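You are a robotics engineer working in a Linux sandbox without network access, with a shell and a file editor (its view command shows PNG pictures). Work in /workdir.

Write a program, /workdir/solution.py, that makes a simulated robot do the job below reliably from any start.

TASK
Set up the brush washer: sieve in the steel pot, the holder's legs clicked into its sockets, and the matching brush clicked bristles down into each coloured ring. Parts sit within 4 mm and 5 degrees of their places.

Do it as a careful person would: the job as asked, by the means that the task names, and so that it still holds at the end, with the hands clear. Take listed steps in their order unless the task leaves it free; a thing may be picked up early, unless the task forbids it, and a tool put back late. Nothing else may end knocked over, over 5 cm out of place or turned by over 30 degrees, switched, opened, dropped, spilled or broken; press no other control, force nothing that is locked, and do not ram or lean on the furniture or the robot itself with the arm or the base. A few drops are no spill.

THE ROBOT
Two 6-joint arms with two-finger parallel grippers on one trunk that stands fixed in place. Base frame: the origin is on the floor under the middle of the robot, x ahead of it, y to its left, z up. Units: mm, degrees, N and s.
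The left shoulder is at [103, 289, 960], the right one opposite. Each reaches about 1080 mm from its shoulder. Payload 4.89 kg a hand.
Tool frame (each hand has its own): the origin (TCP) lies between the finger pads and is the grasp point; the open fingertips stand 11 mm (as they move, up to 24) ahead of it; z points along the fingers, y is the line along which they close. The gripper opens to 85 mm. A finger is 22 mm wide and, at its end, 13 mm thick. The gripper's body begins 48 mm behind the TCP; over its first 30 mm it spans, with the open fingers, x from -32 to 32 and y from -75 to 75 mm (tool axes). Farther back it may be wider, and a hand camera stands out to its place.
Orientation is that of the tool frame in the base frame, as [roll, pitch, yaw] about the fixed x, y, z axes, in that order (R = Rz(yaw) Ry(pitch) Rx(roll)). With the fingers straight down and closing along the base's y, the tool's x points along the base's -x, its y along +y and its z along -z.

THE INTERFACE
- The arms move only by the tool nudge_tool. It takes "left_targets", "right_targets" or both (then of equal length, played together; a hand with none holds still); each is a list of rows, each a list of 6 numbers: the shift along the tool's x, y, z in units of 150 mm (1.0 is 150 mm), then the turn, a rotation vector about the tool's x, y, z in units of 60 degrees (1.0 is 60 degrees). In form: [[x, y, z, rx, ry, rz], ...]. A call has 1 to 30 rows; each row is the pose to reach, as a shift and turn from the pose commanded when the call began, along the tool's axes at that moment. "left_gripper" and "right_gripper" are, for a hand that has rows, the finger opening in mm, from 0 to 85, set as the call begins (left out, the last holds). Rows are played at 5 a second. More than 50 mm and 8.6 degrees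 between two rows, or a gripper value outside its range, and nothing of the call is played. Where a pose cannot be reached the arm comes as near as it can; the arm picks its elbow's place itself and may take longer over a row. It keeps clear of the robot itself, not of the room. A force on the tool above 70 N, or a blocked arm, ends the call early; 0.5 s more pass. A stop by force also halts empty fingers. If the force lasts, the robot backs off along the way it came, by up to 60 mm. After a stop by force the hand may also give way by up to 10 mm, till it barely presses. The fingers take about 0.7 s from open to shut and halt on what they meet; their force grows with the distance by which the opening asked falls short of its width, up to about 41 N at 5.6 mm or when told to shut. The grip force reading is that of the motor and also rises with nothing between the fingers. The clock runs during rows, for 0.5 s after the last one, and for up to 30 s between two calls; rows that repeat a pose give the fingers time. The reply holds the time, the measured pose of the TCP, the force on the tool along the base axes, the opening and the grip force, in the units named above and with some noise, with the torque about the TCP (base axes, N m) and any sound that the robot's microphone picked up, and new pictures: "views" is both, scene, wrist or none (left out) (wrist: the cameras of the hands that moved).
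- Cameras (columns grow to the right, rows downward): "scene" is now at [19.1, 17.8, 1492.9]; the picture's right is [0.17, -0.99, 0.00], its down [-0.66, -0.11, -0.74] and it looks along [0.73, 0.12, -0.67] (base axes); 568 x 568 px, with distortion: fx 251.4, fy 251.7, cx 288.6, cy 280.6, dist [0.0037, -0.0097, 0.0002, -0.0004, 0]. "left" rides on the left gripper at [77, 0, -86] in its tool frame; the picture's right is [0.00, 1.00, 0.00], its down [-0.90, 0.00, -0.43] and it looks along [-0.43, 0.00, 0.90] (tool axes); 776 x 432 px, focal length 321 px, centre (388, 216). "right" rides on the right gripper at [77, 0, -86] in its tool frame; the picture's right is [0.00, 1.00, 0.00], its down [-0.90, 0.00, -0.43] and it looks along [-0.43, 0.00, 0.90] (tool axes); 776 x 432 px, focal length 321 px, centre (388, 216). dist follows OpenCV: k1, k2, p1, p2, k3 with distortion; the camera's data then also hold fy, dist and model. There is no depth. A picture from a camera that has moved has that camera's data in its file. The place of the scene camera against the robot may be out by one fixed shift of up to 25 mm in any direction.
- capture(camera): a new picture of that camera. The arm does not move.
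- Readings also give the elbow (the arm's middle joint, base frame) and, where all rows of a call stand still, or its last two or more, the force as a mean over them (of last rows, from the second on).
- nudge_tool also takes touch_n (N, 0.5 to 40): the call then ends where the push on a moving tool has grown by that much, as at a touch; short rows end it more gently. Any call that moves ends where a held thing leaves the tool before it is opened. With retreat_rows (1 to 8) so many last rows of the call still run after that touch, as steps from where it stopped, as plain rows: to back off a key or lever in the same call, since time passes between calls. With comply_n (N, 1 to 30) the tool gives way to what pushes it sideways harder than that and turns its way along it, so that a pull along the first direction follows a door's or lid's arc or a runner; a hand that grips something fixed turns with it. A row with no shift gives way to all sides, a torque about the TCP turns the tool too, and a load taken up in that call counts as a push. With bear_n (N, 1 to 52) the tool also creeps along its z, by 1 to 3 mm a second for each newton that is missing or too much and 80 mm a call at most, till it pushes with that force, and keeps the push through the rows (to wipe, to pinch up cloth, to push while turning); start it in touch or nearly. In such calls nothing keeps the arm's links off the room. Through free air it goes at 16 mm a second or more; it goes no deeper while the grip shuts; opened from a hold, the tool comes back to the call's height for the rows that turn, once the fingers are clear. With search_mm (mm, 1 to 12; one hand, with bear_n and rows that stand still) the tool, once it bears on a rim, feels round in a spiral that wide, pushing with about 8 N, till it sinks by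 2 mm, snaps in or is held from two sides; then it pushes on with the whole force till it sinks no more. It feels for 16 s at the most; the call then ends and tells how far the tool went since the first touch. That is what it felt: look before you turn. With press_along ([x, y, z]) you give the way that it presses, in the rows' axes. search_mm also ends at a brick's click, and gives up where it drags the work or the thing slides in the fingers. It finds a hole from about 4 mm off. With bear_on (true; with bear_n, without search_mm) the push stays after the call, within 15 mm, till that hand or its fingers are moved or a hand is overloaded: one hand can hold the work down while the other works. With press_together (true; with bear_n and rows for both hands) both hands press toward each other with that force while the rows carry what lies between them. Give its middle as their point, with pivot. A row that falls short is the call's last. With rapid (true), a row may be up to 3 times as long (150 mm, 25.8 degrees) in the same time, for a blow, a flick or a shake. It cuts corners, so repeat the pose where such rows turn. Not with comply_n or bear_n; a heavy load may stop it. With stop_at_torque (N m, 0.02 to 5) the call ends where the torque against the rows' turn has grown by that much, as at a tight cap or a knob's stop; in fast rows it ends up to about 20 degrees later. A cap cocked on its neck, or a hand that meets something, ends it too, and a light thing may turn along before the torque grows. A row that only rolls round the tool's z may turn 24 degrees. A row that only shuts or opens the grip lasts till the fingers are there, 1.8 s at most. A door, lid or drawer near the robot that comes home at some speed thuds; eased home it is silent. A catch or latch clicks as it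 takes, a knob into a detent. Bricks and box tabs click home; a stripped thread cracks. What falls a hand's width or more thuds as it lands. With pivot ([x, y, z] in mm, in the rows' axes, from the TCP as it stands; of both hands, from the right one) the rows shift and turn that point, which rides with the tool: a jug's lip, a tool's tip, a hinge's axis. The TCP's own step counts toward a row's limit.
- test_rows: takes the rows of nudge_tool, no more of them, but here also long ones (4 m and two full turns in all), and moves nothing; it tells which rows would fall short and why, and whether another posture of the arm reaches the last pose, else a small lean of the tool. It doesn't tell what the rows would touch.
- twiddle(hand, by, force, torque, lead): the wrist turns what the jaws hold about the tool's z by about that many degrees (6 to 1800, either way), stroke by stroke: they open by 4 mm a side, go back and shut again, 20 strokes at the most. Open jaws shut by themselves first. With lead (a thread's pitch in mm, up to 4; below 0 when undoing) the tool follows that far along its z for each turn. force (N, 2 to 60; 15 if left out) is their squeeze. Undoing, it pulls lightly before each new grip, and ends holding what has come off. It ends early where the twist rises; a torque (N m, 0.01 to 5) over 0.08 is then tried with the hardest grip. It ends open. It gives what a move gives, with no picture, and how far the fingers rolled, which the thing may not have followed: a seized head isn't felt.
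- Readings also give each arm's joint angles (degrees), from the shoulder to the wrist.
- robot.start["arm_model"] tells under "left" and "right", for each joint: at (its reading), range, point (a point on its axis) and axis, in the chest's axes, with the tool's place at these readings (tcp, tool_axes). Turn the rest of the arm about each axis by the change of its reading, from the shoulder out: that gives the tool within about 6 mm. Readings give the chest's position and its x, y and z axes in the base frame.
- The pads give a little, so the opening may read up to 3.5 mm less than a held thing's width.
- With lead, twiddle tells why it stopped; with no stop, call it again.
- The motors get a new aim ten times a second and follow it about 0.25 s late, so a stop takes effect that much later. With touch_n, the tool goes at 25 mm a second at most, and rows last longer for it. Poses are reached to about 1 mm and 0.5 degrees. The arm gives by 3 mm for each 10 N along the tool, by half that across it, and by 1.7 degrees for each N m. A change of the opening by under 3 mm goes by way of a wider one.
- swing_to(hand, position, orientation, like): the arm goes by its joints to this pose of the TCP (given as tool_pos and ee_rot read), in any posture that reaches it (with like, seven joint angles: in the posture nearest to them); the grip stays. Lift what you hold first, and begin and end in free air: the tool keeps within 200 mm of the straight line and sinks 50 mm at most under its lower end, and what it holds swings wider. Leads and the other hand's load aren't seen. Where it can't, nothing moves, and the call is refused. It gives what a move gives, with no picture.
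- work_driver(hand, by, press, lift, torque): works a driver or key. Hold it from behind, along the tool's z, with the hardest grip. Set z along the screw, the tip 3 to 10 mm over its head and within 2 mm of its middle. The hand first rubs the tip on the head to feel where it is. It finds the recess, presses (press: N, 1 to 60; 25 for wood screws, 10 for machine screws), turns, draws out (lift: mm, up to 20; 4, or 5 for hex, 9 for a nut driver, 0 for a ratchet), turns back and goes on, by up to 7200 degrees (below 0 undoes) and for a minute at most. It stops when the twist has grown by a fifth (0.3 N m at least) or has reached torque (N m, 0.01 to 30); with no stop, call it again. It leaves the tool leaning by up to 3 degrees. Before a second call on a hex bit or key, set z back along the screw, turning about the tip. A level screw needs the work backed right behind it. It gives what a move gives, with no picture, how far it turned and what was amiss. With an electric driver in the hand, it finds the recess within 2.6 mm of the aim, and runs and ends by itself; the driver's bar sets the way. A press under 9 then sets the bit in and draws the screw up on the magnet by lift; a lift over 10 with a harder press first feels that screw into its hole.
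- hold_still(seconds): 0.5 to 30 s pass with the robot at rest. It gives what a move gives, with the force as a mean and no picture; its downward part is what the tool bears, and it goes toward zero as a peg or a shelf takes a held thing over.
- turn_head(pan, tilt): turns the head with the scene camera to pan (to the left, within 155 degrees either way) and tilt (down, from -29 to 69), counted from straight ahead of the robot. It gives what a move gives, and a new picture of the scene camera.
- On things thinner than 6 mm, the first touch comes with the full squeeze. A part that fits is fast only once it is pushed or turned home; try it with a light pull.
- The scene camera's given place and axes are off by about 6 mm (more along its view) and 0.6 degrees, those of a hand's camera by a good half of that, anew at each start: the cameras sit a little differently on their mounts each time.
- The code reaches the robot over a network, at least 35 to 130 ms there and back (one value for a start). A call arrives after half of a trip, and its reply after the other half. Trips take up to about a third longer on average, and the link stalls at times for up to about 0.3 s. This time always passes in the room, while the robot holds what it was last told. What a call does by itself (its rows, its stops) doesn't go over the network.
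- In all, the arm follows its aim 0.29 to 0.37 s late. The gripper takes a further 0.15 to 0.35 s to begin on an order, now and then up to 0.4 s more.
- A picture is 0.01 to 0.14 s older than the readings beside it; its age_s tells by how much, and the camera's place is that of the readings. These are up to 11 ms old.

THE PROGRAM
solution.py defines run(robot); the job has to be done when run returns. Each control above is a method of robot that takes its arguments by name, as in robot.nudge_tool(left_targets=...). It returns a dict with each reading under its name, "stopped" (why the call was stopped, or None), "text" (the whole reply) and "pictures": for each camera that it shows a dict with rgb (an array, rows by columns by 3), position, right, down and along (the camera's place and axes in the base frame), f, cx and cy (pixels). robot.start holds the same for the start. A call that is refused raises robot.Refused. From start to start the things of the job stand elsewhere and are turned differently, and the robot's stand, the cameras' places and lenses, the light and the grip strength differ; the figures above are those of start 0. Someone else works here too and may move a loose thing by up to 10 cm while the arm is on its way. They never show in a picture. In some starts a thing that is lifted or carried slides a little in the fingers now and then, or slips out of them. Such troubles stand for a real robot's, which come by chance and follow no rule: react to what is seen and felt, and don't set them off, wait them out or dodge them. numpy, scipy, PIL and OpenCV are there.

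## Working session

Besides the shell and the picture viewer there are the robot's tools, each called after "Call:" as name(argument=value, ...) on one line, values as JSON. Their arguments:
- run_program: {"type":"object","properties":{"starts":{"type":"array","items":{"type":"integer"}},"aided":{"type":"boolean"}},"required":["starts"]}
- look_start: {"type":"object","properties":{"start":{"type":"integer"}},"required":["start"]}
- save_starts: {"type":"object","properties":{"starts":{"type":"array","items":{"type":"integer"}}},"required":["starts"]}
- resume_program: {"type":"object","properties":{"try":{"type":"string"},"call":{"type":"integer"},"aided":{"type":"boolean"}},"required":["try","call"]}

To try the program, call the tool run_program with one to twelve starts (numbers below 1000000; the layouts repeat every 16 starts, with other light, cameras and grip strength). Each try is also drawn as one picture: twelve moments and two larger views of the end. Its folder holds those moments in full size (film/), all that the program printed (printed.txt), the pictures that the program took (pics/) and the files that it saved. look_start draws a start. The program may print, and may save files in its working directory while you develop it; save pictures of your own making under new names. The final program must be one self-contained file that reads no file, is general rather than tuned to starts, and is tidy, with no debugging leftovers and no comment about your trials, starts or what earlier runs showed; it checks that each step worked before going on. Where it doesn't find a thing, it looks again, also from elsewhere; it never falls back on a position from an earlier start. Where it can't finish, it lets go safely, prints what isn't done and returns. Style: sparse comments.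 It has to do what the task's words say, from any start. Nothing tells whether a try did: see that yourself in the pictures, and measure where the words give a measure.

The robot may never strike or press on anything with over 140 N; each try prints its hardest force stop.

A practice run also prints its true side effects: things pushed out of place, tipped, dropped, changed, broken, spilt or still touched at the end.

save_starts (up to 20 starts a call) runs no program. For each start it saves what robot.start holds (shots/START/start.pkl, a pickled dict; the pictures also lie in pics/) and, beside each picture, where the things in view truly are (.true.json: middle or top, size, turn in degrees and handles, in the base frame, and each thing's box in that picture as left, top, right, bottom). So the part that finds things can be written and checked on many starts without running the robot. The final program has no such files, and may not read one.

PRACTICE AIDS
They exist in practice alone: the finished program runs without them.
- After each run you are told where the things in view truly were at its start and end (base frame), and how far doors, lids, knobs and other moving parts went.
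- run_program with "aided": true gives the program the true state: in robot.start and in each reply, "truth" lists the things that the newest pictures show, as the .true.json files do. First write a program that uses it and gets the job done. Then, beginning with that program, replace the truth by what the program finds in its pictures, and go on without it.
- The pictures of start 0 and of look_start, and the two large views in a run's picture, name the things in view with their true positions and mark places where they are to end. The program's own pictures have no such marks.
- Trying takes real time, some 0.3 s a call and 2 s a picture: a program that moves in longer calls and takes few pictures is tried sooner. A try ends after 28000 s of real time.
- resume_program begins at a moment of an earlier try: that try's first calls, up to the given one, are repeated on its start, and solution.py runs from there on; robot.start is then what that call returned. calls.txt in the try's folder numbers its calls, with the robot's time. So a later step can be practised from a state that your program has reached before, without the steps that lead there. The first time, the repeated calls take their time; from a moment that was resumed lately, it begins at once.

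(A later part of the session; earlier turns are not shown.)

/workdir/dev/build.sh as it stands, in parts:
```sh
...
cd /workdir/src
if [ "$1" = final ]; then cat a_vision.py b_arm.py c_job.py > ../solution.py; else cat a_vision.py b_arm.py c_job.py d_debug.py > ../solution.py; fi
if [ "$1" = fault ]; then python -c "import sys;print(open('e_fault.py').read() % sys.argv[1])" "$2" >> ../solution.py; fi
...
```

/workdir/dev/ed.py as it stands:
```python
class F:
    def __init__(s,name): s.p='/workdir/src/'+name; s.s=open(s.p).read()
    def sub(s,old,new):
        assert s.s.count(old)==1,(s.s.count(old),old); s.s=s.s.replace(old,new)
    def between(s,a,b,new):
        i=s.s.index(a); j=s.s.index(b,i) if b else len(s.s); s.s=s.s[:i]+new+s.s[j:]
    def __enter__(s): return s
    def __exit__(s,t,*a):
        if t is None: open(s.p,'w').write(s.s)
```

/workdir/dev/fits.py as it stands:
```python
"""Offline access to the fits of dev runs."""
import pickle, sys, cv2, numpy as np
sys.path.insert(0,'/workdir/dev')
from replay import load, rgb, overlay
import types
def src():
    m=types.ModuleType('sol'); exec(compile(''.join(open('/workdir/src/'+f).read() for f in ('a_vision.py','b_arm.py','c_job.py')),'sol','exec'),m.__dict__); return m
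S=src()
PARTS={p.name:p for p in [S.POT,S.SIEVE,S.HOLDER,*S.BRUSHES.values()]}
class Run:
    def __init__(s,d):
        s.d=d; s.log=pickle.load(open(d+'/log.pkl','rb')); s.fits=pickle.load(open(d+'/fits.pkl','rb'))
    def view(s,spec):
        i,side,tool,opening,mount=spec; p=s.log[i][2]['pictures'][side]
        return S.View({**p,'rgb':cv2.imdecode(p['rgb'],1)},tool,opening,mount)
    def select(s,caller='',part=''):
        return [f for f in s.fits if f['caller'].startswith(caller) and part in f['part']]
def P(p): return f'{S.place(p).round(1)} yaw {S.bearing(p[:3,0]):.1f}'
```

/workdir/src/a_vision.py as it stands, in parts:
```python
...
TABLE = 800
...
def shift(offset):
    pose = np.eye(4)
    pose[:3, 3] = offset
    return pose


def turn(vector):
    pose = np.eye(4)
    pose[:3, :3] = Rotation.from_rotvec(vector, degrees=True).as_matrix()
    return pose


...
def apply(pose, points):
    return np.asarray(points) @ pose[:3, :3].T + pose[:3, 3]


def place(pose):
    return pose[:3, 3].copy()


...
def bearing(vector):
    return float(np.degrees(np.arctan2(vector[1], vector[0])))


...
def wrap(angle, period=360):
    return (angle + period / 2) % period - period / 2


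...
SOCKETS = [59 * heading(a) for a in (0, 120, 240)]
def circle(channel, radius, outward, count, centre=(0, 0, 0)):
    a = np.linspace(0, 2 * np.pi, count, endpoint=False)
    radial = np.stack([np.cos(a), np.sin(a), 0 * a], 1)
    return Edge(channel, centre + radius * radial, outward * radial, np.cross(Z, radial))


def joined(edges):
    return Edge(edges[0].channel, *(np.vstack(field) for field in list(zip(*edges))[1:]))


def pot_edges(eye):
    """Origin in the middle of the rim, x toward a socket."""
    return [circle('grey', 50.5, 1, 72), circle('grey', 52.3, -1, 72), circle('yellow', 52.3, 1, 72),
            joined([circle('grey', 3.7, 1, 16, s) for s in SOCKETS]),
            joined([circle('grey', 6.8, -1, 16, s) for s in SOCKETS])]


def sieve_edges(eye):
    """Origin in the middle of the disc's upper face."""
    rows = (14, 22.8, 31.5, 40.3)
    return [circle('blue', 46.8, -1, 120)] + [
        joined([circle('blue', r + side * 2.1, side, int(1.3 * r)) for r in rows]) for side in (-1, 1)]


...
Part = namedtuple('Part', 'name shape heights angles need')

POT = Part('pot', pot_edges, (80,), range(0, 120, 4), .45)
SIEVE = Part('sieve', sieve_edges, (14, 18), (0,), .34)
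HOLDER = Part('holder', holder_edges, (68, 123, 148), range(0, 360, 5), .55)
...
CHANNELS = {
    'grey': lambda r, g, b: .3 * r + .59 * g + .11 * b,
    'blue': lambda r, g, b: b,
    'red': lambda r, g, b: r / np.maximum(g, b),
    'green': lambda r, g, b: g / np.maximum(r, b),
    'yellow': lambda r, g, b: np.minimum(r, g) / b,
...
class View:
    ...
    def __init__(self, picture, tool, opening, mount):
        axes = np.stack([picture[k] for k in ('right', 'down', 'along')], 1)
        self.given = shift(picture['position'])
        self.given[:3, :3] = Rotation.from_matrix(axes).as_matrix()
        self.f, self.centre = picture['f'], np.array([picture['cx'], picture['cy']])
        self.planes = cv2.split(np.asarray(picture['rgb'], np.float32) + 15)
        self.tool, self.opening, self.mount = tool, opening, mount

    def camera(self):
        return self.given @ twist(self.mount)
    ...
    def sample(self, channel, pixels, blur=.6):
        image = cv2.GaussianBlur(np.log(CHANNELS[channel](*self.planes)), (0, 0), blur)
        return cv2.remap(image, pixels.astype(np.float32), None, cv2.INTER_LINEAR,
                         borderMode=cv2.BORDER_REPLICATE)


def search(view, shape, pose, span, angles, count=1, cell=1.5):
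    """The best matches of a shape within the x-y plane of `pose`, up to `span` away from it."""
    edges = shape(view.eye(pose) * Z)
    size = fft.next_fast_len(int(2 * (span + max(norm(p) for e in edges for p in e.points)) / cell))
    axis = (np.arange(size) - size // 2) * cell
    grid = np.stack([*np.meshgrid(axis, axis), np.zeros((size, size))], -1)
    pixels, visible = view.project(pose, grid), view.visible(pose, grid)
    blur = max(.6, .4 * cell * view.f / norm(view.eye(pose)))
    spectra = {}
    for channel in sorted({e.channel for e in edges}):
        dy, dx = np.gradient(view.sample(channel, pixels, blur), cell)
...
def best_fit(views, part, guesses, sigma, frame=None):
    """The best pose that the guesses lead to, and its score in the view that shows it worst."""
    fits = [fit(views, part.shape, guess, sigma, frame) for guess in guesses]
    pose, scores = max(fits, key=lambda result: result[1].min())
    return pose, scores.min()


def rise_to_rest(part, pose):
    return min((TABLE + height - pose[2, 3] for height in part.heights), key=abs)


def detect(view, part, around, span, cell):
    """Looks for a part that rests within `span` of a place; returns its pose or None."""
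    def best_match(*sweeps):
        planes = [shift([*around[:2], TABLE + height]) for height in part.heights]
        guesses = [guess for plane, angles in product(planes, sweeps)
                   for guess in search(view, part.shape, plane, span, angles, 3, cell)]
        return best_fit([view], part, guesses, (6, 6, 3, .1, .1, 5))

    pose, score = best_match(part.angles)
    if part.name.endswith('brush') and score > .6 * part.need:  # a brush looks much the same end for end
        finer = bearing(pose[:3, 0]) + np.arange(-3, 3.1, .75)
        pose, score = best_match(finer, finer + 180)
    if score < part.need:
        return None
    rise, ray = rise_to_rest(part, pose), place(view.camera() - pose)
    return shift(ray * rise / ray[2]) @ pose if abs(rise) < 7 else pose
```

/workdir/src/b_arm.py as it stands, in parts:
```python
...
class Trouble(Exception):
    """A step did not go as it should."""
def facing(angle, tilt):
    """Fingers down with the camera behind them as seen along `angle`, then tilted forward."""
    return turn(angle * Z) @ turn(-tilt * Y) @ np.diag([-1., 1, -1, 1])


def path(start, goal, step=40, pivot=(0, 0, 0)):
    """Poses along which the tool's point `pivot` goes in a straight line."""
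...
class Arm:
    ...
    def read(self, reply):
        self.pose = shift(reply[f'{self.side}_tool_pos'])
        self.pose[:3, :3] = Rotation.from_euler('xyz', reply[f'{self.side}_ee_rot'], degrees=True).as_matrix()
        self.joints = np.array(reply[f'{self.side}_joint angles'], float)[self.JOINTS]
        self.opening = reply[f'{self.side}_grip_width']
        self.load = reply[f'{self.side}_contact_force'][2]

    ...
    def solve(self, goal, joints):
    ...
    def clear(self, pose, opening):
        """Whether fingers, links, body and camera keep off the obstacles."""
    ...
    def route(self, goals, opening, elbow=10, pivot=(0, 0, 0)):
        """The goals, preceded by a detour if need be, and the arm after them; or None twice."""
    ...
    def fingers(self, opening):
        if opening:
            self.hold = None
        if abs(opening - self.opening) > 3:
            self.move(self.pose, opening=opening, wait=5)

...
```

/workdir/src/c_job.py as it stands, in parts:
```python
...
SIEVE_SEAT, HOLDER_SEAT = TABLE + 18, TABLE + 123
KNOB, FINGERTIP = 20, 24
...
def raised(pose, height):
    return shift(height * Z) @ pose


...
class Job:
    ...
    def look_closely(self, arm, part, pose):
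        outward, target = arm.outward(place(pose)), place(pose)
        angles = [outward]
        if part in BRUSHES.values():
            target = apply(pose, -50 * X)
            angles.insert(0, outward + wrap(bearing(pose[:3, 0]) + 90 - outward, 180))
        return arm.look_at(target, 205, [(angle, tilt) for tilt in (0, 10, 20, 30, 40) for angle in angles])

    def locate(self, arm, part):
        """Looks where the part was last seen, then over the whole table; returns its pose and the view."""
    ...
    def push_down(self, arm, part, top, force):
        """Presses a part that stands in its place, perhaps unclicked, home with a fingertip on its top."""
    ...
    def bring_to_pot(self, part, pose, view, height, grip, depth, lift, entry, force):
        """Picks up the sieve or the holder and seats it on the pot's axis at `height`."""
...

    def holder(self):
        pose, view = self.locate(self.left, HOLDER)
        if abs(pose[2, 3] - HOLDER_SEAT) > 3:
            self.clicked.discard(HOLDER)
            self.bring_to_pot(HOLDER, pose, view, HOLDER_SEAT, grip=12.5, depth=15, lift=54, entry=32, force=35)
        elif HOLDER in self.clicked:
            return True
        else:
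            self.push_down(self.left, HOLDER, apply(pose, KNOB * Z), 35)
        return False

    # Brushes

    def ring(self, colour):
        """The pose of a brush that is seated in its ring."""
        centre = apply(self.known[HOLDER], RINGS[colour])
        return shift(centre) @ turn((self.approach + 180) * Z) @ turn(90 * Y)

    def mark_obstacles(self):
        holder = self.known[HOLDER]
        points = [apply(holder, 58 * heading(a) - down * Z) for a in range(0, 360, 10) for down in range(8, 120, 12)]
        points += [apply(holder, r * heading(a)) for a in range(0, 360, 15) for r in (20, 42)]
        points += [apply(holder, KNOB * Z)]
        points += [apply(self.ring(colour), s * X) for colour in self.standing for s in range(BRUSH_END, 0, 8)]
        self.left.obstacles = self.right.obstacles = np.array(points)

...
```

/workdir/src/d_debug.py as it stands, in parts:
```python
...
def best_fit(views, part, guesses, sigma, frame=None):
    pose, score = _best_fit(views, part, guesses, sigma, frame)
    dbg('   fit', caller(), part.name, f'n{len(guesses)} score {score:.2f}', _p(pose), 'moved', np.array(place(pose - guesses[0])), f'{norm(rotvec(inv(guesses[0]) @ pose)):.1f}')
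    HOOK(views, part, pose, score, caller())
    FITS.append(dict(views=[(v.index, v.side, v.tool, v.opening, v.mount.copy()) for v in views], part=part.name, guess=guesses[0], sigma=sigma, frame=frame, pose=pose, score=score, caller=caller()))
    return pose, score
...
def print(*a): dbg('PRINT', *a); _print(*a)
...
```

View /tmp/m.png

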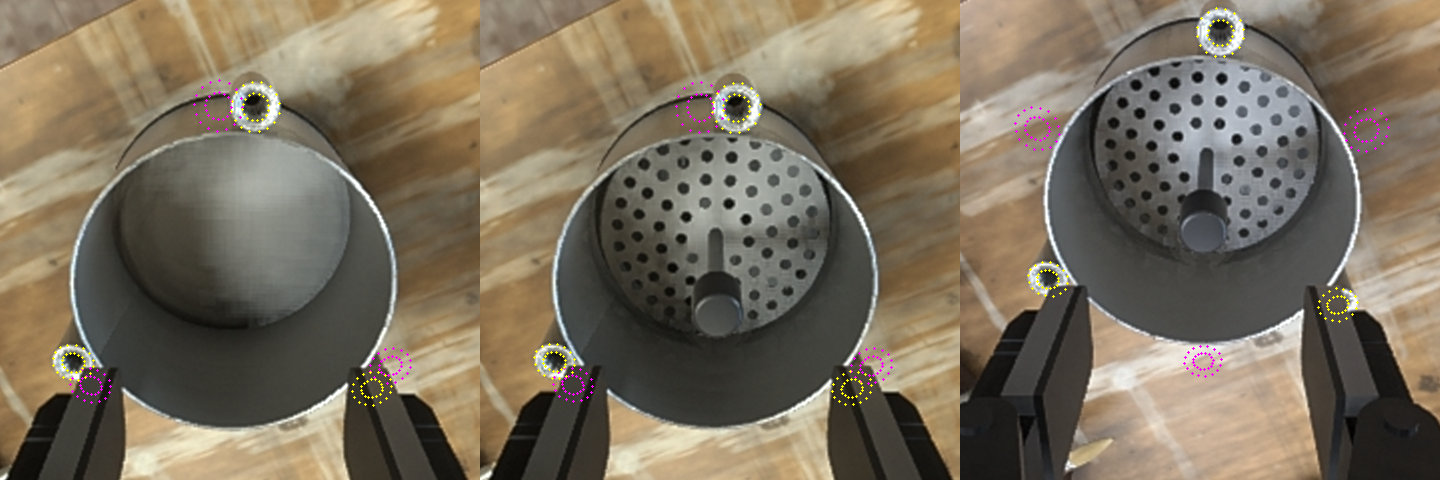

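```bash
cd /workdir && python - <<'E'
import sys; sys.path.insert(0,'/workdir/dev')
from ed import F
with F('a_vision.py') as f:
    f.between("def pot_edges","def sieve_edges",'''def socket_edges(eye):
    return [joined([circle('grey', radius, outward, 16, socket) for socket in SOCKETS])
            for radius, outward in ((3.7, 1), (6.8, -1))]


def pot_edges(eye):
    """Origin in the middle of the rim, x toward a socket."""
    rim = [circle('grey', 50.5, 1, 72), circle('grey', 52.3, -1, 72), circle('yellow', 52.3, 1, 72)]
    return rim + socket_edges(eye)


''')
    f.sub("POT = Part('pot', pot_edges, (80,), range(0, 120, 4), .45)\n","POT = Part('pot', pot_edges, (80,), range(0, 120, 3), .45)\nPOT_SOCKETS = POT._replace(shape=socket_edges, need=.3)\n")
    f.sub("        self.tool, self.opening, self.mount = tool, opening, mount\n","        self.tool, self.opening, self.mount = tool, opening, mount\n        self.images = {}\n")
    f.between("        image = cv2.GaussianBlur","\n\ndef search","""        if (channel, blur) not in self.images:
            self.images[channel, blur] = cv2.GaussianBlur(np.log(CHANNELS[channel](*self.planes)), (0, 0), blur)
        return cv2.remap(self.images[channel, blur], pixels.astype(np.float32), None, cv2.INTER_LINEAR,
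                         borderMode=cv2.BORDER_REPLICATE)
""")
    f.sub("def rise_to_rest",'''def turn_to_sockets(view, pot):
    """The pot's pose, turned about its axis until the sockets match; None if they do not show."""
    guesses = [pot @ turn(angle * Z) for angle in POT.angles]
    pose, score = best_fit([view], POT_SOCKETS, guesses, (.5, .5, .3, .05, .05, 1))
    return shift(place(pot)) @ turn(bearing(pose[:3, 0]) * Z) if score > POT_SOCKETS.need else None


def rise_to_rest''')
    f.sub("""    if score < part.need:
        return None
""","""    if score > part.need and part is POT:
        pose = turn_to_sockets(view, pose)
    if score < part.need or pose is None:
        return None
""")
with F('c_job.py') as f:
    f.sub("""            angles.insert(0, outward + wrap(bearing(pose[:3, 0]) + 90 - outward, 180))
""","""            angles.insert(0, outward + wrap(bearing(pose[:3, 0]) + 90 - outward, 180))
        else:
            arm.fingers(85)
""")
    f.between("    def holder(self):","    # Brushes",'''    def legs_in_sockets(self, holder, view):
        if abs(holder[2, 3] - HOLDER_SEAT) > 3:
            return False
        pot = turn_to_sockets(view, shift([*holder[:2, 3], TABLE + POT.heights[0]]))
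        if pot is None:
            raise Trouble('the sockets are not to be seen')
        self.known[POT] = pot
        return abs(wrap(bearing(pot[:3, 0]) - bearing(holder[:3, 0]), 120)) < 3

    def holder(self):
        pose, view = self.locate(self.left, HOLDER)
        if not self.legs_in_sockets(pose, view):
            self.clicked.discard(HOLDER)
            self.bring_to_pot(HOLDER, pose, view, HOLDER_SEAT, grip=12.5, depth=15, lift=54, entry=32, force=35)
        elif HOLDER in self.clicked:
            return True
        else:
            self.push_down(self.left, HOLDER, apply(pose, KNOB * Z), 35)
        return False

''')
with F('d_debug.py') as f:
    f.sub("part.name, f'n{","part.name + ('S' if part is POT_SOCKETS else ''), f'n{")
E
cat > /tmp/a.py <<'E'
import sys,glob; sys.path.insert(0,'/workdir/dev')
from fits import *
import types
R=Run('/workdir/runs/011_start118')
rob=types.SimpleNamespace(start=R.log[0][2]); J=S.Job(rob)
k=max(i for i,l in enumerate(R.log[:-3]) if l[0]=='nudge_tool'); J.right.read(R.log[k][2]); J.left.read(R.log[k][2])
J.known[S.HOLDER]=R.select('track','holder')[-1]['pose']; J.approach=J.right.outward(S.place(J.known[S.HOLDER])); J.standing={'yellow','red','green'}; J.mark_obstacles()
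arm=J.right; print(P(arm.pose),arm.joints, arm.clear(arm.pose,32))
top=S.apply(J.ring('yellow'),S.BRUSH_END*S.X)
for tilt in (0,10,20,30,40,50,60):
    p=S.shift(top)@S.facing(arm.outward(top),tilt)@S.shift((0,6,-24))
    j=arm.solve(S.raised(p,50),arm.joints)
    print(tilt,None if j is None else j.round(),arm.clear(S.raised(p,50),32),arm.clear(S.raised(p,15),32),arm.route([S.raised(p,50)],32,20)[1] is not None)
E
python /tmp/a.py
```

```text
[ 778.5  155.  1044.6] yaw -142.5 [ 28.   46.1  74.  184.5  81.4  -4.1] True
0 None True True False
10 None True True False
20 None True True False
30 None True True False
40 None True True False
50 None True True False
60 [ 29.  63.  28. 150.  82.  -4.] True True True
```

```bash
cd /workdir && ls && wc -l src/*.py && cat dev/build.sh && cat src/a_vision.py
```

```text
dev
pics
runs
shots
solution.py
src
src_v1
start0
  338 src/a_vision.py
  168 src/b_arm.py
  468 src/c_job.py
   51 src/d_debug.py
   29 src/e_fault.py
 1054 total
#!/bin/bash
cd /workdir/src
if [ "$1" = final ]; then cat a_vision.py b_arm.py c_job.py > ../solution.py; else cat a_vision.py b_arm.py c_job.py d_debug.py > ../solution.py; fi
if [ "$1" = fault ]; then python -c "import sys;print(open('e_fault.py').read() % sys.argv[1])" "$2" >> ../solution.py; fi
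python -c "import ast;ast.parse(open('/workdir/solution.py').read())" && wc -l ../solution.py
"""Sets up the brush washer: sieve into the pot, holder onto the pot, a brush into each ring.

Poses are 4 x 4 matrices in the base frame; lengths are in mm and angles in degrees.
"""
import re
from collections import namedtuple
from contextlib import suppress
from copy import copy
from itertools import product

import cv2
import numpy as np
from scipy import fft
from scipy.ndimage import gaussian_filter, gaussian_filter1d
from scipy.spatial.transform import Rotation

X, Y, Z = np.eye(3)
TABLE = 800
LOWEST = TABLE + 165  # an empty hand at this height is above all that stands on the table
CAMERA, SIGHT = np.array([77, 0, -86.]), np.array([-.43, 0, .903])  # in the tool frame


# Geometry

def shift(offset):
    pose = np.eye(4)
    pose[:3, 3] = offset
    return pose


def turn(vector):
    pose = np.eye(4)
    pose[:3, :3] = Rotation.from_rotvec(vector, degrees=True).as_matrix()
    return pose


def twist(six):
    return shift(six[:3]) @ turn(six[3:6])


def inv(pose):
    return np.linalg.inv(pose)


def apply(pose, points):
    return np.asarray(points) @ pose[:3, :3].T + pose[:3, 3]


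def place(pose):
    return pose[:3, 3].copy()


def rotvec(pose):
    return Rotation.from_matrix(pose[:3, :3]).as_rotvec(degrees=True)


def norm(vector):
    return float(np.linalg.norm(vector))


def unit(vectors):
    return vectors / (np.linalg.norm(vectors, axis=-1, keepdims=True) + 1e-9)


def bearing(vector):
    return float(np.degrees(np.arctan2(vector[1], vector[0])))


def heading(angle):
    return turn(angle * Z)[:3, 0]


def angle_between(a, b):
    return float(np.degrees(np.arccos(np.clip(unit(a) @ unit(b), -1, 1))))


def wrap(angle, period=360):
    return (angle + period / 2) % period - period / 2


# The parts, as the edges that they show. Normals point to where the channel is higher.

Edge = namedtuple('Edge', 'channel points normals tangents')

RINGS = {'yellow': 27 * heading(60), 'green': 27 * heading(180), 'red': 27 * heading(300)}
SOCKETS = [59 * heading(a) for a in (0, 120, 240)]


def circle(channel, radius, outward, count, centre=(0, 0, 0)):
    a = np.linspace(0, 2 * np.pi, count, endpoint=False)
    radial = np.stack([np.cos(a), np.sin(a), 0 * a], 1)
    return Edge(channel, centre + radius * radial, outward * radial, np.cross(Z, radial))


def joined(edges):
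    return Edge(edges[0].channel, *(np.vstack(field) for field in list(zip(*edges))[1:]))


def socket_edges(eye):
    return [joined([circle('grey', radius, outward, 16, socket) for socket in SOCKETS])
            for radius, outward in ((3.7, 1), (6.8, -1))]


def pot_edges(eye):
    """Origin in the middle of the rim, x toward a socket."""
    rim = [circle('grey', 50.5, 1, 72), circle('grey', 52.3, -1, 72), circle('yellow', 52.3, 1, 72)]
    return rim + socket_edges(eye)


def sieve_edges(eye):
    """Origin in the middle of the disc's upper face."""
    rows = (14, 22.8, 31.5, 40.3)
    return [circle('blue', 46.8, -1, 120)] + [
        joined([circle('blue', r + side * 2.1, side, int(1.3 * r)) for r in rows]) for side in (-1, 1)]


def holder_edges(eye):
    """Origin in the middle of the plate's upper face, x toward a leg."""
    rim = circle('grey', 43.05, 1, 36)
    rim.points[np.sum(rim.normals * (eye - rim.points), 1) > 0, 2] = -12
    return [rim] + [circle(channel, 12.05, -1, 24, centre)
                    for colour, centre in RINGS.items() for channel in (colour, 'grey')]


BRUSH_PROFILE = np.array([(-132, 2.9), (-122, 3.3), (-102, 4.3), (-82, 5.2), (-66, 6), (-55, 6.4), (-30, 6.5),
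                          (-3, 6.4), (1, 4.8), (29, 4.8), (31, 3.4), (62, 3.2)]).T


def brush_edges(colour):
    """Origin on the axis at the shoulder that seats in the ring, x toward the bristles."""
    def edges(eye):
        side = unit(np.cross(X, eye))

        def flanks(channel, stations, outward):
            radius = np.interp(stations, *BRUSH_PROFILE)[:, None]
            rows = np.ones_like(radius)
            return joined([Edge(channel, stations[:, None] * X + k * radius * side, k * outward * side * rows,
                                X * rows) for k in (-1, 1)])

        across = np.linspace(-.5, .5, 7)[:, None]
        rows = np.ones_like(across)
        ends = joined([Edge(colour, at * X + width * across * side, -np.sign(at) * X * rows, side * rows)
                       for at, width in ((29.3, 4.5), (-135.5, 2.5))])
        return [flanks(colour, np.r_[-130:-4:3., 4:28:3.], -1), flanks('yellow', np.r_[34:60:3.], 1), ends]
    return edges


# `heights`: where a part's origin may lie above the table; `need`: the least score of a true match.
Part = namedtuple('Part', 'name shape heights angles need')

POT = Part('pot', pot_edges, (80,), range(0, 120, 3), .45)
POT_SOCKETS = POT._replace(shape=socket_edges, need=.3)
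SIEVE = Part('sieve', sieve_edges, (14, 18), (0,), .34)
HOLDER = Part('holder', holder_edges, (68, 123, 148), range(0, 360, 5), .55)
BRUSHES = {colour: Part(f'{colour} brush', brush_edges(colour), (18, 6), range(0, 360, 3), .48) for colour in RINGS}


# Vision

CHANNELS = {
    'grey': lambda r, g, b: .3 * r + .59 * g + .11 * b,
    'blue': lambda r, g, b: b,
    'red': lambda r, g, b: r / np.maximum(g, b),
    'green': lambda r, g, b: g / np.maximum(r, b),
    'yellow': lambda r, g, b: np.minimum(r, g) / b,
}

MOUNT_SIGMA = (4, 4, 7, .35, .35, .35)


class View:
    """A picture of a hand camera. `mount` is the arm's correction of that camera's place."""

    def __init__(self, picture, tool, opening, mount):
        axes = np.stack([picture[k] for k in ('right', 'down', 'along')], 1)
        self.given = shift(picture['position'])
        self.given[:3, :3] = Rotation.from_matrix(axes).as_matrix()
        self.f, self.centre = picture['f'], np.array([picture['cx'], picture['cy']])
        self.planes = cv2.split(np.asarray(picture['rgb'], np.float32) + 15)
        self.tool, self.opening, self.mount = tool, opening, mount
        self.images = {}

    def camera(self):
        return self.given @ twist(self.mount)

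    def eye(self, pose):
        return place(inv(pose) @ self.camera())

    def project(self, pose, points):
        seen = apply(inv(self.camera()) @ pose, points)
        return seen[..., :2] / np.maximum(seen[..., 2:], 1) * self.f + self.centre

    def visible(self, pose, points):
        """Which points lie in the picture and not behind the hand's own fingers."""
        pixels = self.project(pose, points)
        free = np.all((pixels > 4) & (pixels < np.array(self.planes[0].shape[::-1]) - 5), -1)
        eye = self.eye(self.tool)
        rays = apply(inv(self.tool) @ pose, points) - eye
        tip = 26 - 13 * (self.opening / 85) ** 2
        for face in (13, 0, -13):
            t = (face - eye[0]) / np.minimum(rays[..., 0], -1e-6)
            beside = np.abs(eye[1] + t * rays[..., 1]) - self.opening / 2
            back = tip - eye[2] - t * rays[..., 2]
            free &= ~((t < 1) & (back > 0) & (beside > -2) & (beside < 16 + .8 * back))
        return free

    def sample(self, channel, pixels, blur=.6):
        if (channel, blur) not in self.images:
            self.images[channel, blur] = cv2.GaussianBlur(np.log(CHANNELS[channel](*self.planes)), (0, 0), blur)
        return cv2.remap(self.images[channel, blur], pixels.astype(np.float32), None, cv2.INTER_LINEAR,
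                         borderMode=cv2.BORDER_REPLICATE)


def search(view, shape, pose, span, angles, count=1, cell=1.5):
    """The best matches of a shape within the x-y plane of `pose`, up to `span` away from it."""
    edges = shape(view.eye(pose) * Z)
    size = fft.next_fast_len(int(2 * (span + max(norm(p) for e in edges for p in e.points)) / cell))
    axis = (np.arange(size) - size // 2) * cell
    grid = np.stack([*np.meshgrid(axis, axis), np.zeros((size, size))], -1)
    pixels, visible = view.project(pose, grid), view.visible(pose, grid)
    blur = max(.6, .4 * cell * view.f / norm(view.eye(pose)))
    spectra = {}
    for channel in sorted({e.channel for e in edges}):
        dy, dx = np.gradient(view.sample(channel, pixels, blur), cell)
        slope = (dx + 1j * dy) * visible / (np.hypot(dx, dy) + .05)
        spectra[channel] = fft.fft2(gaussian_filter(slope, .6).astype(np.complex64))
    best, best_angle = np.zeros((2, size, size))
    for angle in angles:
        spin = turn(angle * Z)
        kernels = {channel: np.zeros((size, size), np.complex64) for channel in spectra}
        for e in edges:
            column, row = np.rint(apply(spin, e.points)[:, :2] / cell).astype(int).T
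            np.add.at(kernels[e.channel], (row, column), apply(spin, e.normals) @ (1, 1j, 0))
        score = fft.ifft2(sum(spectra[c] * fft.fft2(kernels[c]).conj() for c in spectra)).real
        best_angle[score > best] = angle
        best = np.maximum(best, score)
    best[np.abs(grid).max(-1) > span] = -1
    matches = []
    for _ in range(count):
        peak = np.unravel_index(best.argmax(), best.shape)
        matches.append(pose @ shift(grid[peak]) @ turn(best_angle[peak] * Z))
        best[np.linalg.norm(grid - grid[peak], axis=-1) < 20] = -1
    return matches


def trace(view, pose, edge, reach):
    """Follows each point's normal in the picture to the nearest strong edge."""
    pixels = view.project(pose, edge.points)
    normals = unit(view.project(pose, edge.points + edge.tangents) - pixels)[:, ::-1] * (1, -1)
    normals *= np.sign(np.sum(normals * (view.project(pose, edge.points + edge.normals) - pixels), 1))[:, None]
    t = np.arange(-reach - 2, reach + 2.01, .25)
    profile = view.sample(edge.channel, pixels[:, None] + t[:, None] * normals[:, None])
    slope = 4 * gaussian_filter1d(profile, 2, axis=1, order=1)
    peak = (slope >= np.roll(slope, 1, 1)) & (slope > np.roll(slope, -1, 1)) & (np.abs(t) <= reach)
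    merit = peak * np.sqrt(np.maximum(slope, 0)) * np.exp(-.5 * (t / reach) ** 2)
    k = merit.argmax(1)
    strength = np.where(merit.max(1) > 0, slope[np.arange(len(k)), k], 0)
    visible = view.visible(pose, edge.points)
    return pixels + t[k, None] * normals, normals, visible * np.clip(strength / .04 - .5, 0, 1), visible


def fit(views, shape, pose, sigma, frame=None, reaches=(8, 7, 5, 4, 3, 2, 2), mount=None, seen=None):
    """Refines a pose on the edges in the views; returns it with each view's score, from 0 to 1.

    `sigma` is the pose's freedom along and about the axes of `frame`. A camera `mount` is refined too,
    in place, starting from where the part was `seen` in each view.
    """
    frame = pose if frame is None else frame
    pairs = [(i, edge) for i, view in enumerate(views) for edge in shape(view.eye(pose))]
    group = np.concatenate([[k] * len(edge.points) for k, (_, edge) in enumerate(pairs)])
    owner = np.array([i for i, _ in pairs])[group]
    state = np.zeros(6) if mount is None else np.r_[np.zeros(6), mount]
    free = len(state)
    sigma = np.r_[np.r_[sigma, MOUNT_SIGMA][:free], [.4] * len(pairs)]
    state = np.r_[state, np.zeros(len(pairs))]  # each edge may lie off by a bias of its own

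    def moved(state):
        return frame @ twist(state) @ inv(frame) @ pose

    def misses(state):
        if mount is not None:
            mount[:] = state[6:12]
        now = moved(state)
        pixels = np.vstack([views[i].project(now, edge.points) for i, edge in pairs])
        return np.sum((pixels - hits) * normals, 1) + state[free:][group]

    for reach in reaches:
        traces = [trace(views[i], seen[i] if seen else moved(state), edge, 3 if seen else reach)
                  for i, edge in pairs]
        hits, normals, weight, visible = map(np.concatenate, zip(*traces))
        seen = None
        nudged = np.array([misses(state + .01 * d) for d in np.eye(len(state))[:free]])
        jacobian = np.c_[(nudged - misses(state)).T / .01, np.eye(len(pairs))[group]]
        for scale in np.array([.5, .35, .25, .25]) * reach:
            miss = misses(state)
            weighted = jacobian.T * (weight / (1 + (miss / scale) ** 2) ** 2)
            state -= np.linalg.solve(weighted @ jacobian + np.diag(sigma ** -2.),
                                     weighted @ miss + state / sigma ** 2)
    agreed = np.bincount(owner, weight * np.exp(-misses(state) ** 2))
    return moved(state), agreed / np.maximum(np.bincount(owner, visible), .6 * np.bincount(owner))


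def best_fit(views, part, guesses, sigma, frame=None):
    """The best pose that the guesses lead to, and its score in the view that shows it worst."""
    fits = [fit(views, part.shape, guess, sigma, frame) for guess in guesses]
    pose, scores = max(fits, key=lambda result: result[1].min())
    return pose, scores.min()


def turn_to_sockets(view, pot):
    """The pot's pose, turned about its axis until the sockets match; None if they do not show."""
    guesses = [pot @ turn(angle * Z) for angle in POT.angles]
    pose, score = best_fit([view], POT_SOCKETS, guesses, (.5, .5, .3, .05, .05, 1))
    return shift(place(pot)) @ turn(bearing(pose[:3, 0]) * Z) if score > POT_SOCKETS.need else None


def rise_to_rest(part, pose):
    return min((TABLE + height - pose[2, 3] for height in part.heights), key=abs)


def detect(view, part, around, span, cell):
    """Looks for a part that rests within `span` of a place; returns its pose or None."""
    def best_match(*sweeps):
        planes = [shift([*around[:2], TABLE + height]) for height in part.heights]
        guesses = [guess for plane, angles in product(planes, sweeps)
                   for guess in search(view, part.shape, plane, span, angles, 3, cell)]
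        return best_fit([view], part, guesses, (6, 6, 3, .1, .1, 5))

    pose, score = best_match(part.angles)
    if part.name.endswith('brush') and score > .6 * part.need:  # a brush looks much the same end for end
        finer = bearing(pose[:3, 0]) + np.arange(-3, 3.1, .75)
        pose, score = best_match(finer, finer + 180)
    if score > part.need and part is POT:
        pose = turn_to_sockets(view, pose)
    if score < part.need or pose is None:
        return None
    rise, ray = rise_to_rest(part, pose), place(view.camera() - pose)
    return shift(ray * rise / ray[2]) @ pose if abs(rise) < 7 else pose
```

```bash
cd /workdir && cat src/b_arm.py
```

```text
# The arms

class Trouble(Exception):
    """A step did not go as it should."""


def facing(angle, tilt):
    """Fingers down with the camera behind them as seen along `angle`, then tilted forward."""
    return turn(angle * Z) @ turn(-tilt * Y) @ np.diag([-1., 1, -1, 1])


def path(start, goal, step=40, pivot=(0, 0, 0)):
    """Poses along which the tool's point `pivot` goes in a straight line."""
    spin = rotvec(inv(start) @ goal)
    a, b = apply(start, pivot), apply(goal, pivot)
    length = norm(b - a) + np.radians(norm(spin)) * norm(pivot)
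    count = int(max(length / step, norm(spin) / 7)) + 1
    poses = [start @ turn(spin * (i + 1) / count) for i in range(count)]
    return [shift(a + (b - a) * (i + 1) / count - apply(pose, pivot)) @ pose for i, pose in enumerate(poses)]


class Arm:
    JOINTS = [0, 1, 3, 4, 5, 6]

    def __init__(self, robot, side, listen):
        self.robot, self.side, self.listen = robot, side, listen
        model = robot.start['arm_model'][side]
        chest = shift(robot.start['chest position'])
        chest[:3, :3] = np.transpose(robot.start['chest axes'])
        self.zero, self.limits, points, axes = (
            np.array(model[key], float)[self.JOINTS] for key in ('at', 'range', 'point', 'axis'))
        self.points, self.axes = apply(chest, points), axes @ chest[:3, :3].T
        tool = shift(model['tcp'])
        tool[:3, :3] = np.transpose(model['tool_axes'])
        self.tool_at_zero = chest @ tool
        self.mount = np.zeros(6)
        self.obstacles = np.empty((0, 3))
        self.hold = None  # the held part's pose in the tool frame
        self.read(robot.start)

    def read(self, reply):
        self.pose = shift(reply[f'{self.side}_tool_pos'])
        self.pose[:3, :3] = Rotation.from_euler('xyz', reply[f'{self.side}_ee_rot'], degrees=True).as_matrix()
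        self.joints = np.array(reply[f'{self.side}_joint angles'], float)[self.JOINTS]
        self.opening = reply[f'{self.side}_grip_width']
        self.load = reply[f'{self.side}_contact_force'][2]

    def call(self, control, **arguments):
        try:
            reply = control(**arguments)
        except self.robot.Refused as refusal:
            raise Trouble(refusal) from None
        self.listen(str(reply.get('heard')))
        return reply

    def outward(self, point):
        return bearing(point - self.points[0])

    def solve(self, goal, joints):
        for _ in range(30):
            link, points, axes = np.eye(4), [], []
            spins = Rotation.from_rotvec(self.axes * (joints - self.zero)[:, None], degrees=True).as_matrix()
            for point, axis, spin in zip(self.points, self.axes, spins):
                points.append(apply(link, point))
                axes.append(link[:3, :3] @ axis)
                joint = shift(point - spin @ point)
                joint[:3, :3] = spin
                link = link @ joint
            pose = link @ self.tool_at_zero
            error = np.r_[place(goal - pose), 200 * np.radians(rotvec(goal @ inv(pose)))]
            if norm(error) < .5:
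                return joints
            jacobian = np.c_[np.cross(axes, place(pose) - points), 200 * np.array(axes)].T
            change = np.degrees(np.linalg.solve(jacobian.T @ jacobian + 100 * np.eye(6), jacobian.T @ error))
            joints = np.clip(joints + change * min(1, 20 / np.abs(change).max()), *self.limits.T)
        return None

    def clear(self, pose, opening):
        """Whether fingers, links, body and camera keep off the obstacles."""
        seen = apply(inv(pose), self.obstacles)
        x, y, z = seen[:, 0], np.abs(seen[:, 1]), seen[:, 2]
        fingers = (np.abs(x) < 19) & (y < opening / 2 + 21) & (-15 < z) & (z < 31)
        body = (np.abs(x) < 42) & (y < 80) & (-250 < z) & (z < -40)
        links = (np.abs(x) < 28) & (y < opening / 2 + 45) & (-40 <= z) & (z <= -15)
        camera = (0 < x) & (x < 105) & (y < 50) & (-130 < z) & (z < -62)
        return not np.any(fingers | links | body | camera)

    def after(self, goals, opening, elbow, pivot):
        """A copy of the arm as it would be after going through these poses, or None if it cannot."""
        arm = copy(self)
        margin = np.array([3, 3, min(elbow, self.joints[2]) - 3, 3, 3, 3])
        for goal in goals:
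            for pose in path(arm.pose, goal, 30, pivot):
                joints = self.solve(pose, arm.joints)
                if (joints is None or np.abs(joints - arm.joints).max() > 25 or not self.clear(pose, opening)
                        or np.any(joints < self.limits[:, 0] + margin) or np.any(joints > self.limits[:, 1] - 3)):
                    return None
                arm.pose, arm.joints = pose, joints
        return arm

    def route(self, goals, opening, elbow=10, pivot=(0, 0, 0)):
        """The goals, preceded by a detour if need be, and the arm after them; or None twice."""
        middle = place(self.pose + goals[0]) / 2
        away, neutral = heading(self.outward(middle)), facing(self.outward(middle), 20)
        low, high = shift(middle - 40 * away) @ neutral, shift([*middle[:2], TABLE + 330] - 110 * away) @ neutral
        for detour in ([], [low], [shift(60 * Z) @ self.pose, high]):
            arm = self.after(detour + goals, opening, elbow, pivot)
            if arm:
                return detour + goals, arm
        return None, None

    def travel(self, goal, pivot=(0, 0, 0)):
        route, _ = self.route([goal], self.opening, pivot=pivot)
        if route is None:
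            raise Trouble(f'the {self.side} hand has no way to where it must go')
        for pose in route:
            self.move(pose, pivot=pivot)

    def move(self, goal, step=40, pivot=(0, 0, 0), touch=None, opening=None, wait=0):
        """Goes straight to the goal; returns whether a touch ended the move before it."""
        poses = path(self.pose, goal, step, pivot) + [goal] * wait
        for i in range(0, len(poses), 30):
            steps = [inv(self.pose) @ pose for pose in poses[i:i + 30]]
            order = {f'{self.side}_targets': [np.r_[place(s) / 150, rotvec(s) / 60].tolist() for s in steps]}
            if opening is not None:
                order[f'{self.side}_gripper'] = opening
            if touch:
                order['touch_n'] = touch
            reply = self.call(self.robot.nudge_tool, **order)
            self.read(reply)
            if self.hold is not None and self.opening < 5:
                self.hold = None
                raise Trouble('the part slipped out of the fingers')
            if touch and 'changed by as much' in (reply['stopped'] or ''):
                return True
            if reply['stopped'] or 'out of reach' in reply['text']:
                raise Trouble(reply['stopped'] or f'the {self.side} arm fell short')
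        return False

    def settle(self, goal, tolerance=.7):
        for _ in range(5):
            if norm(place(goal - self.pose)) < tolerance:
                break
            self.move(goal, 10)

    def fingers(self, opening):
        if opening:
            self.hold = None
        if abs(opening - self.opening) > 3:
            self.move(self.pose, opening=opening, wait=5)

    def look(self):
        reply = self.call(self.robot.capture, camera=self.side)
        return View(reply['pictures'][self.side], self.pose, self.opening, self.mount)

    def look_at(self, target, distance, turns):
        """Looks at a point from the first that is in reach of these (heading, tilt) pairs."""
        for angle, tilt in turns:
            hand = facing(angle, tilt)
            pose = shift(target - apply(hand, CAMERA + distance * SIGHT)) @ hand
            pose = shift(apply(hand, SIGHT) / apply(hand, SIGHT)[2] * max(0, LOWEST - pose[2, 3])) @ pose
            if self.route([pose], self.opening)[1]:
                self.travel(pose)
                self.move(pose)
                return self.look()
        raise Trouble(f'the {self.side} hand cannot get a view')
```

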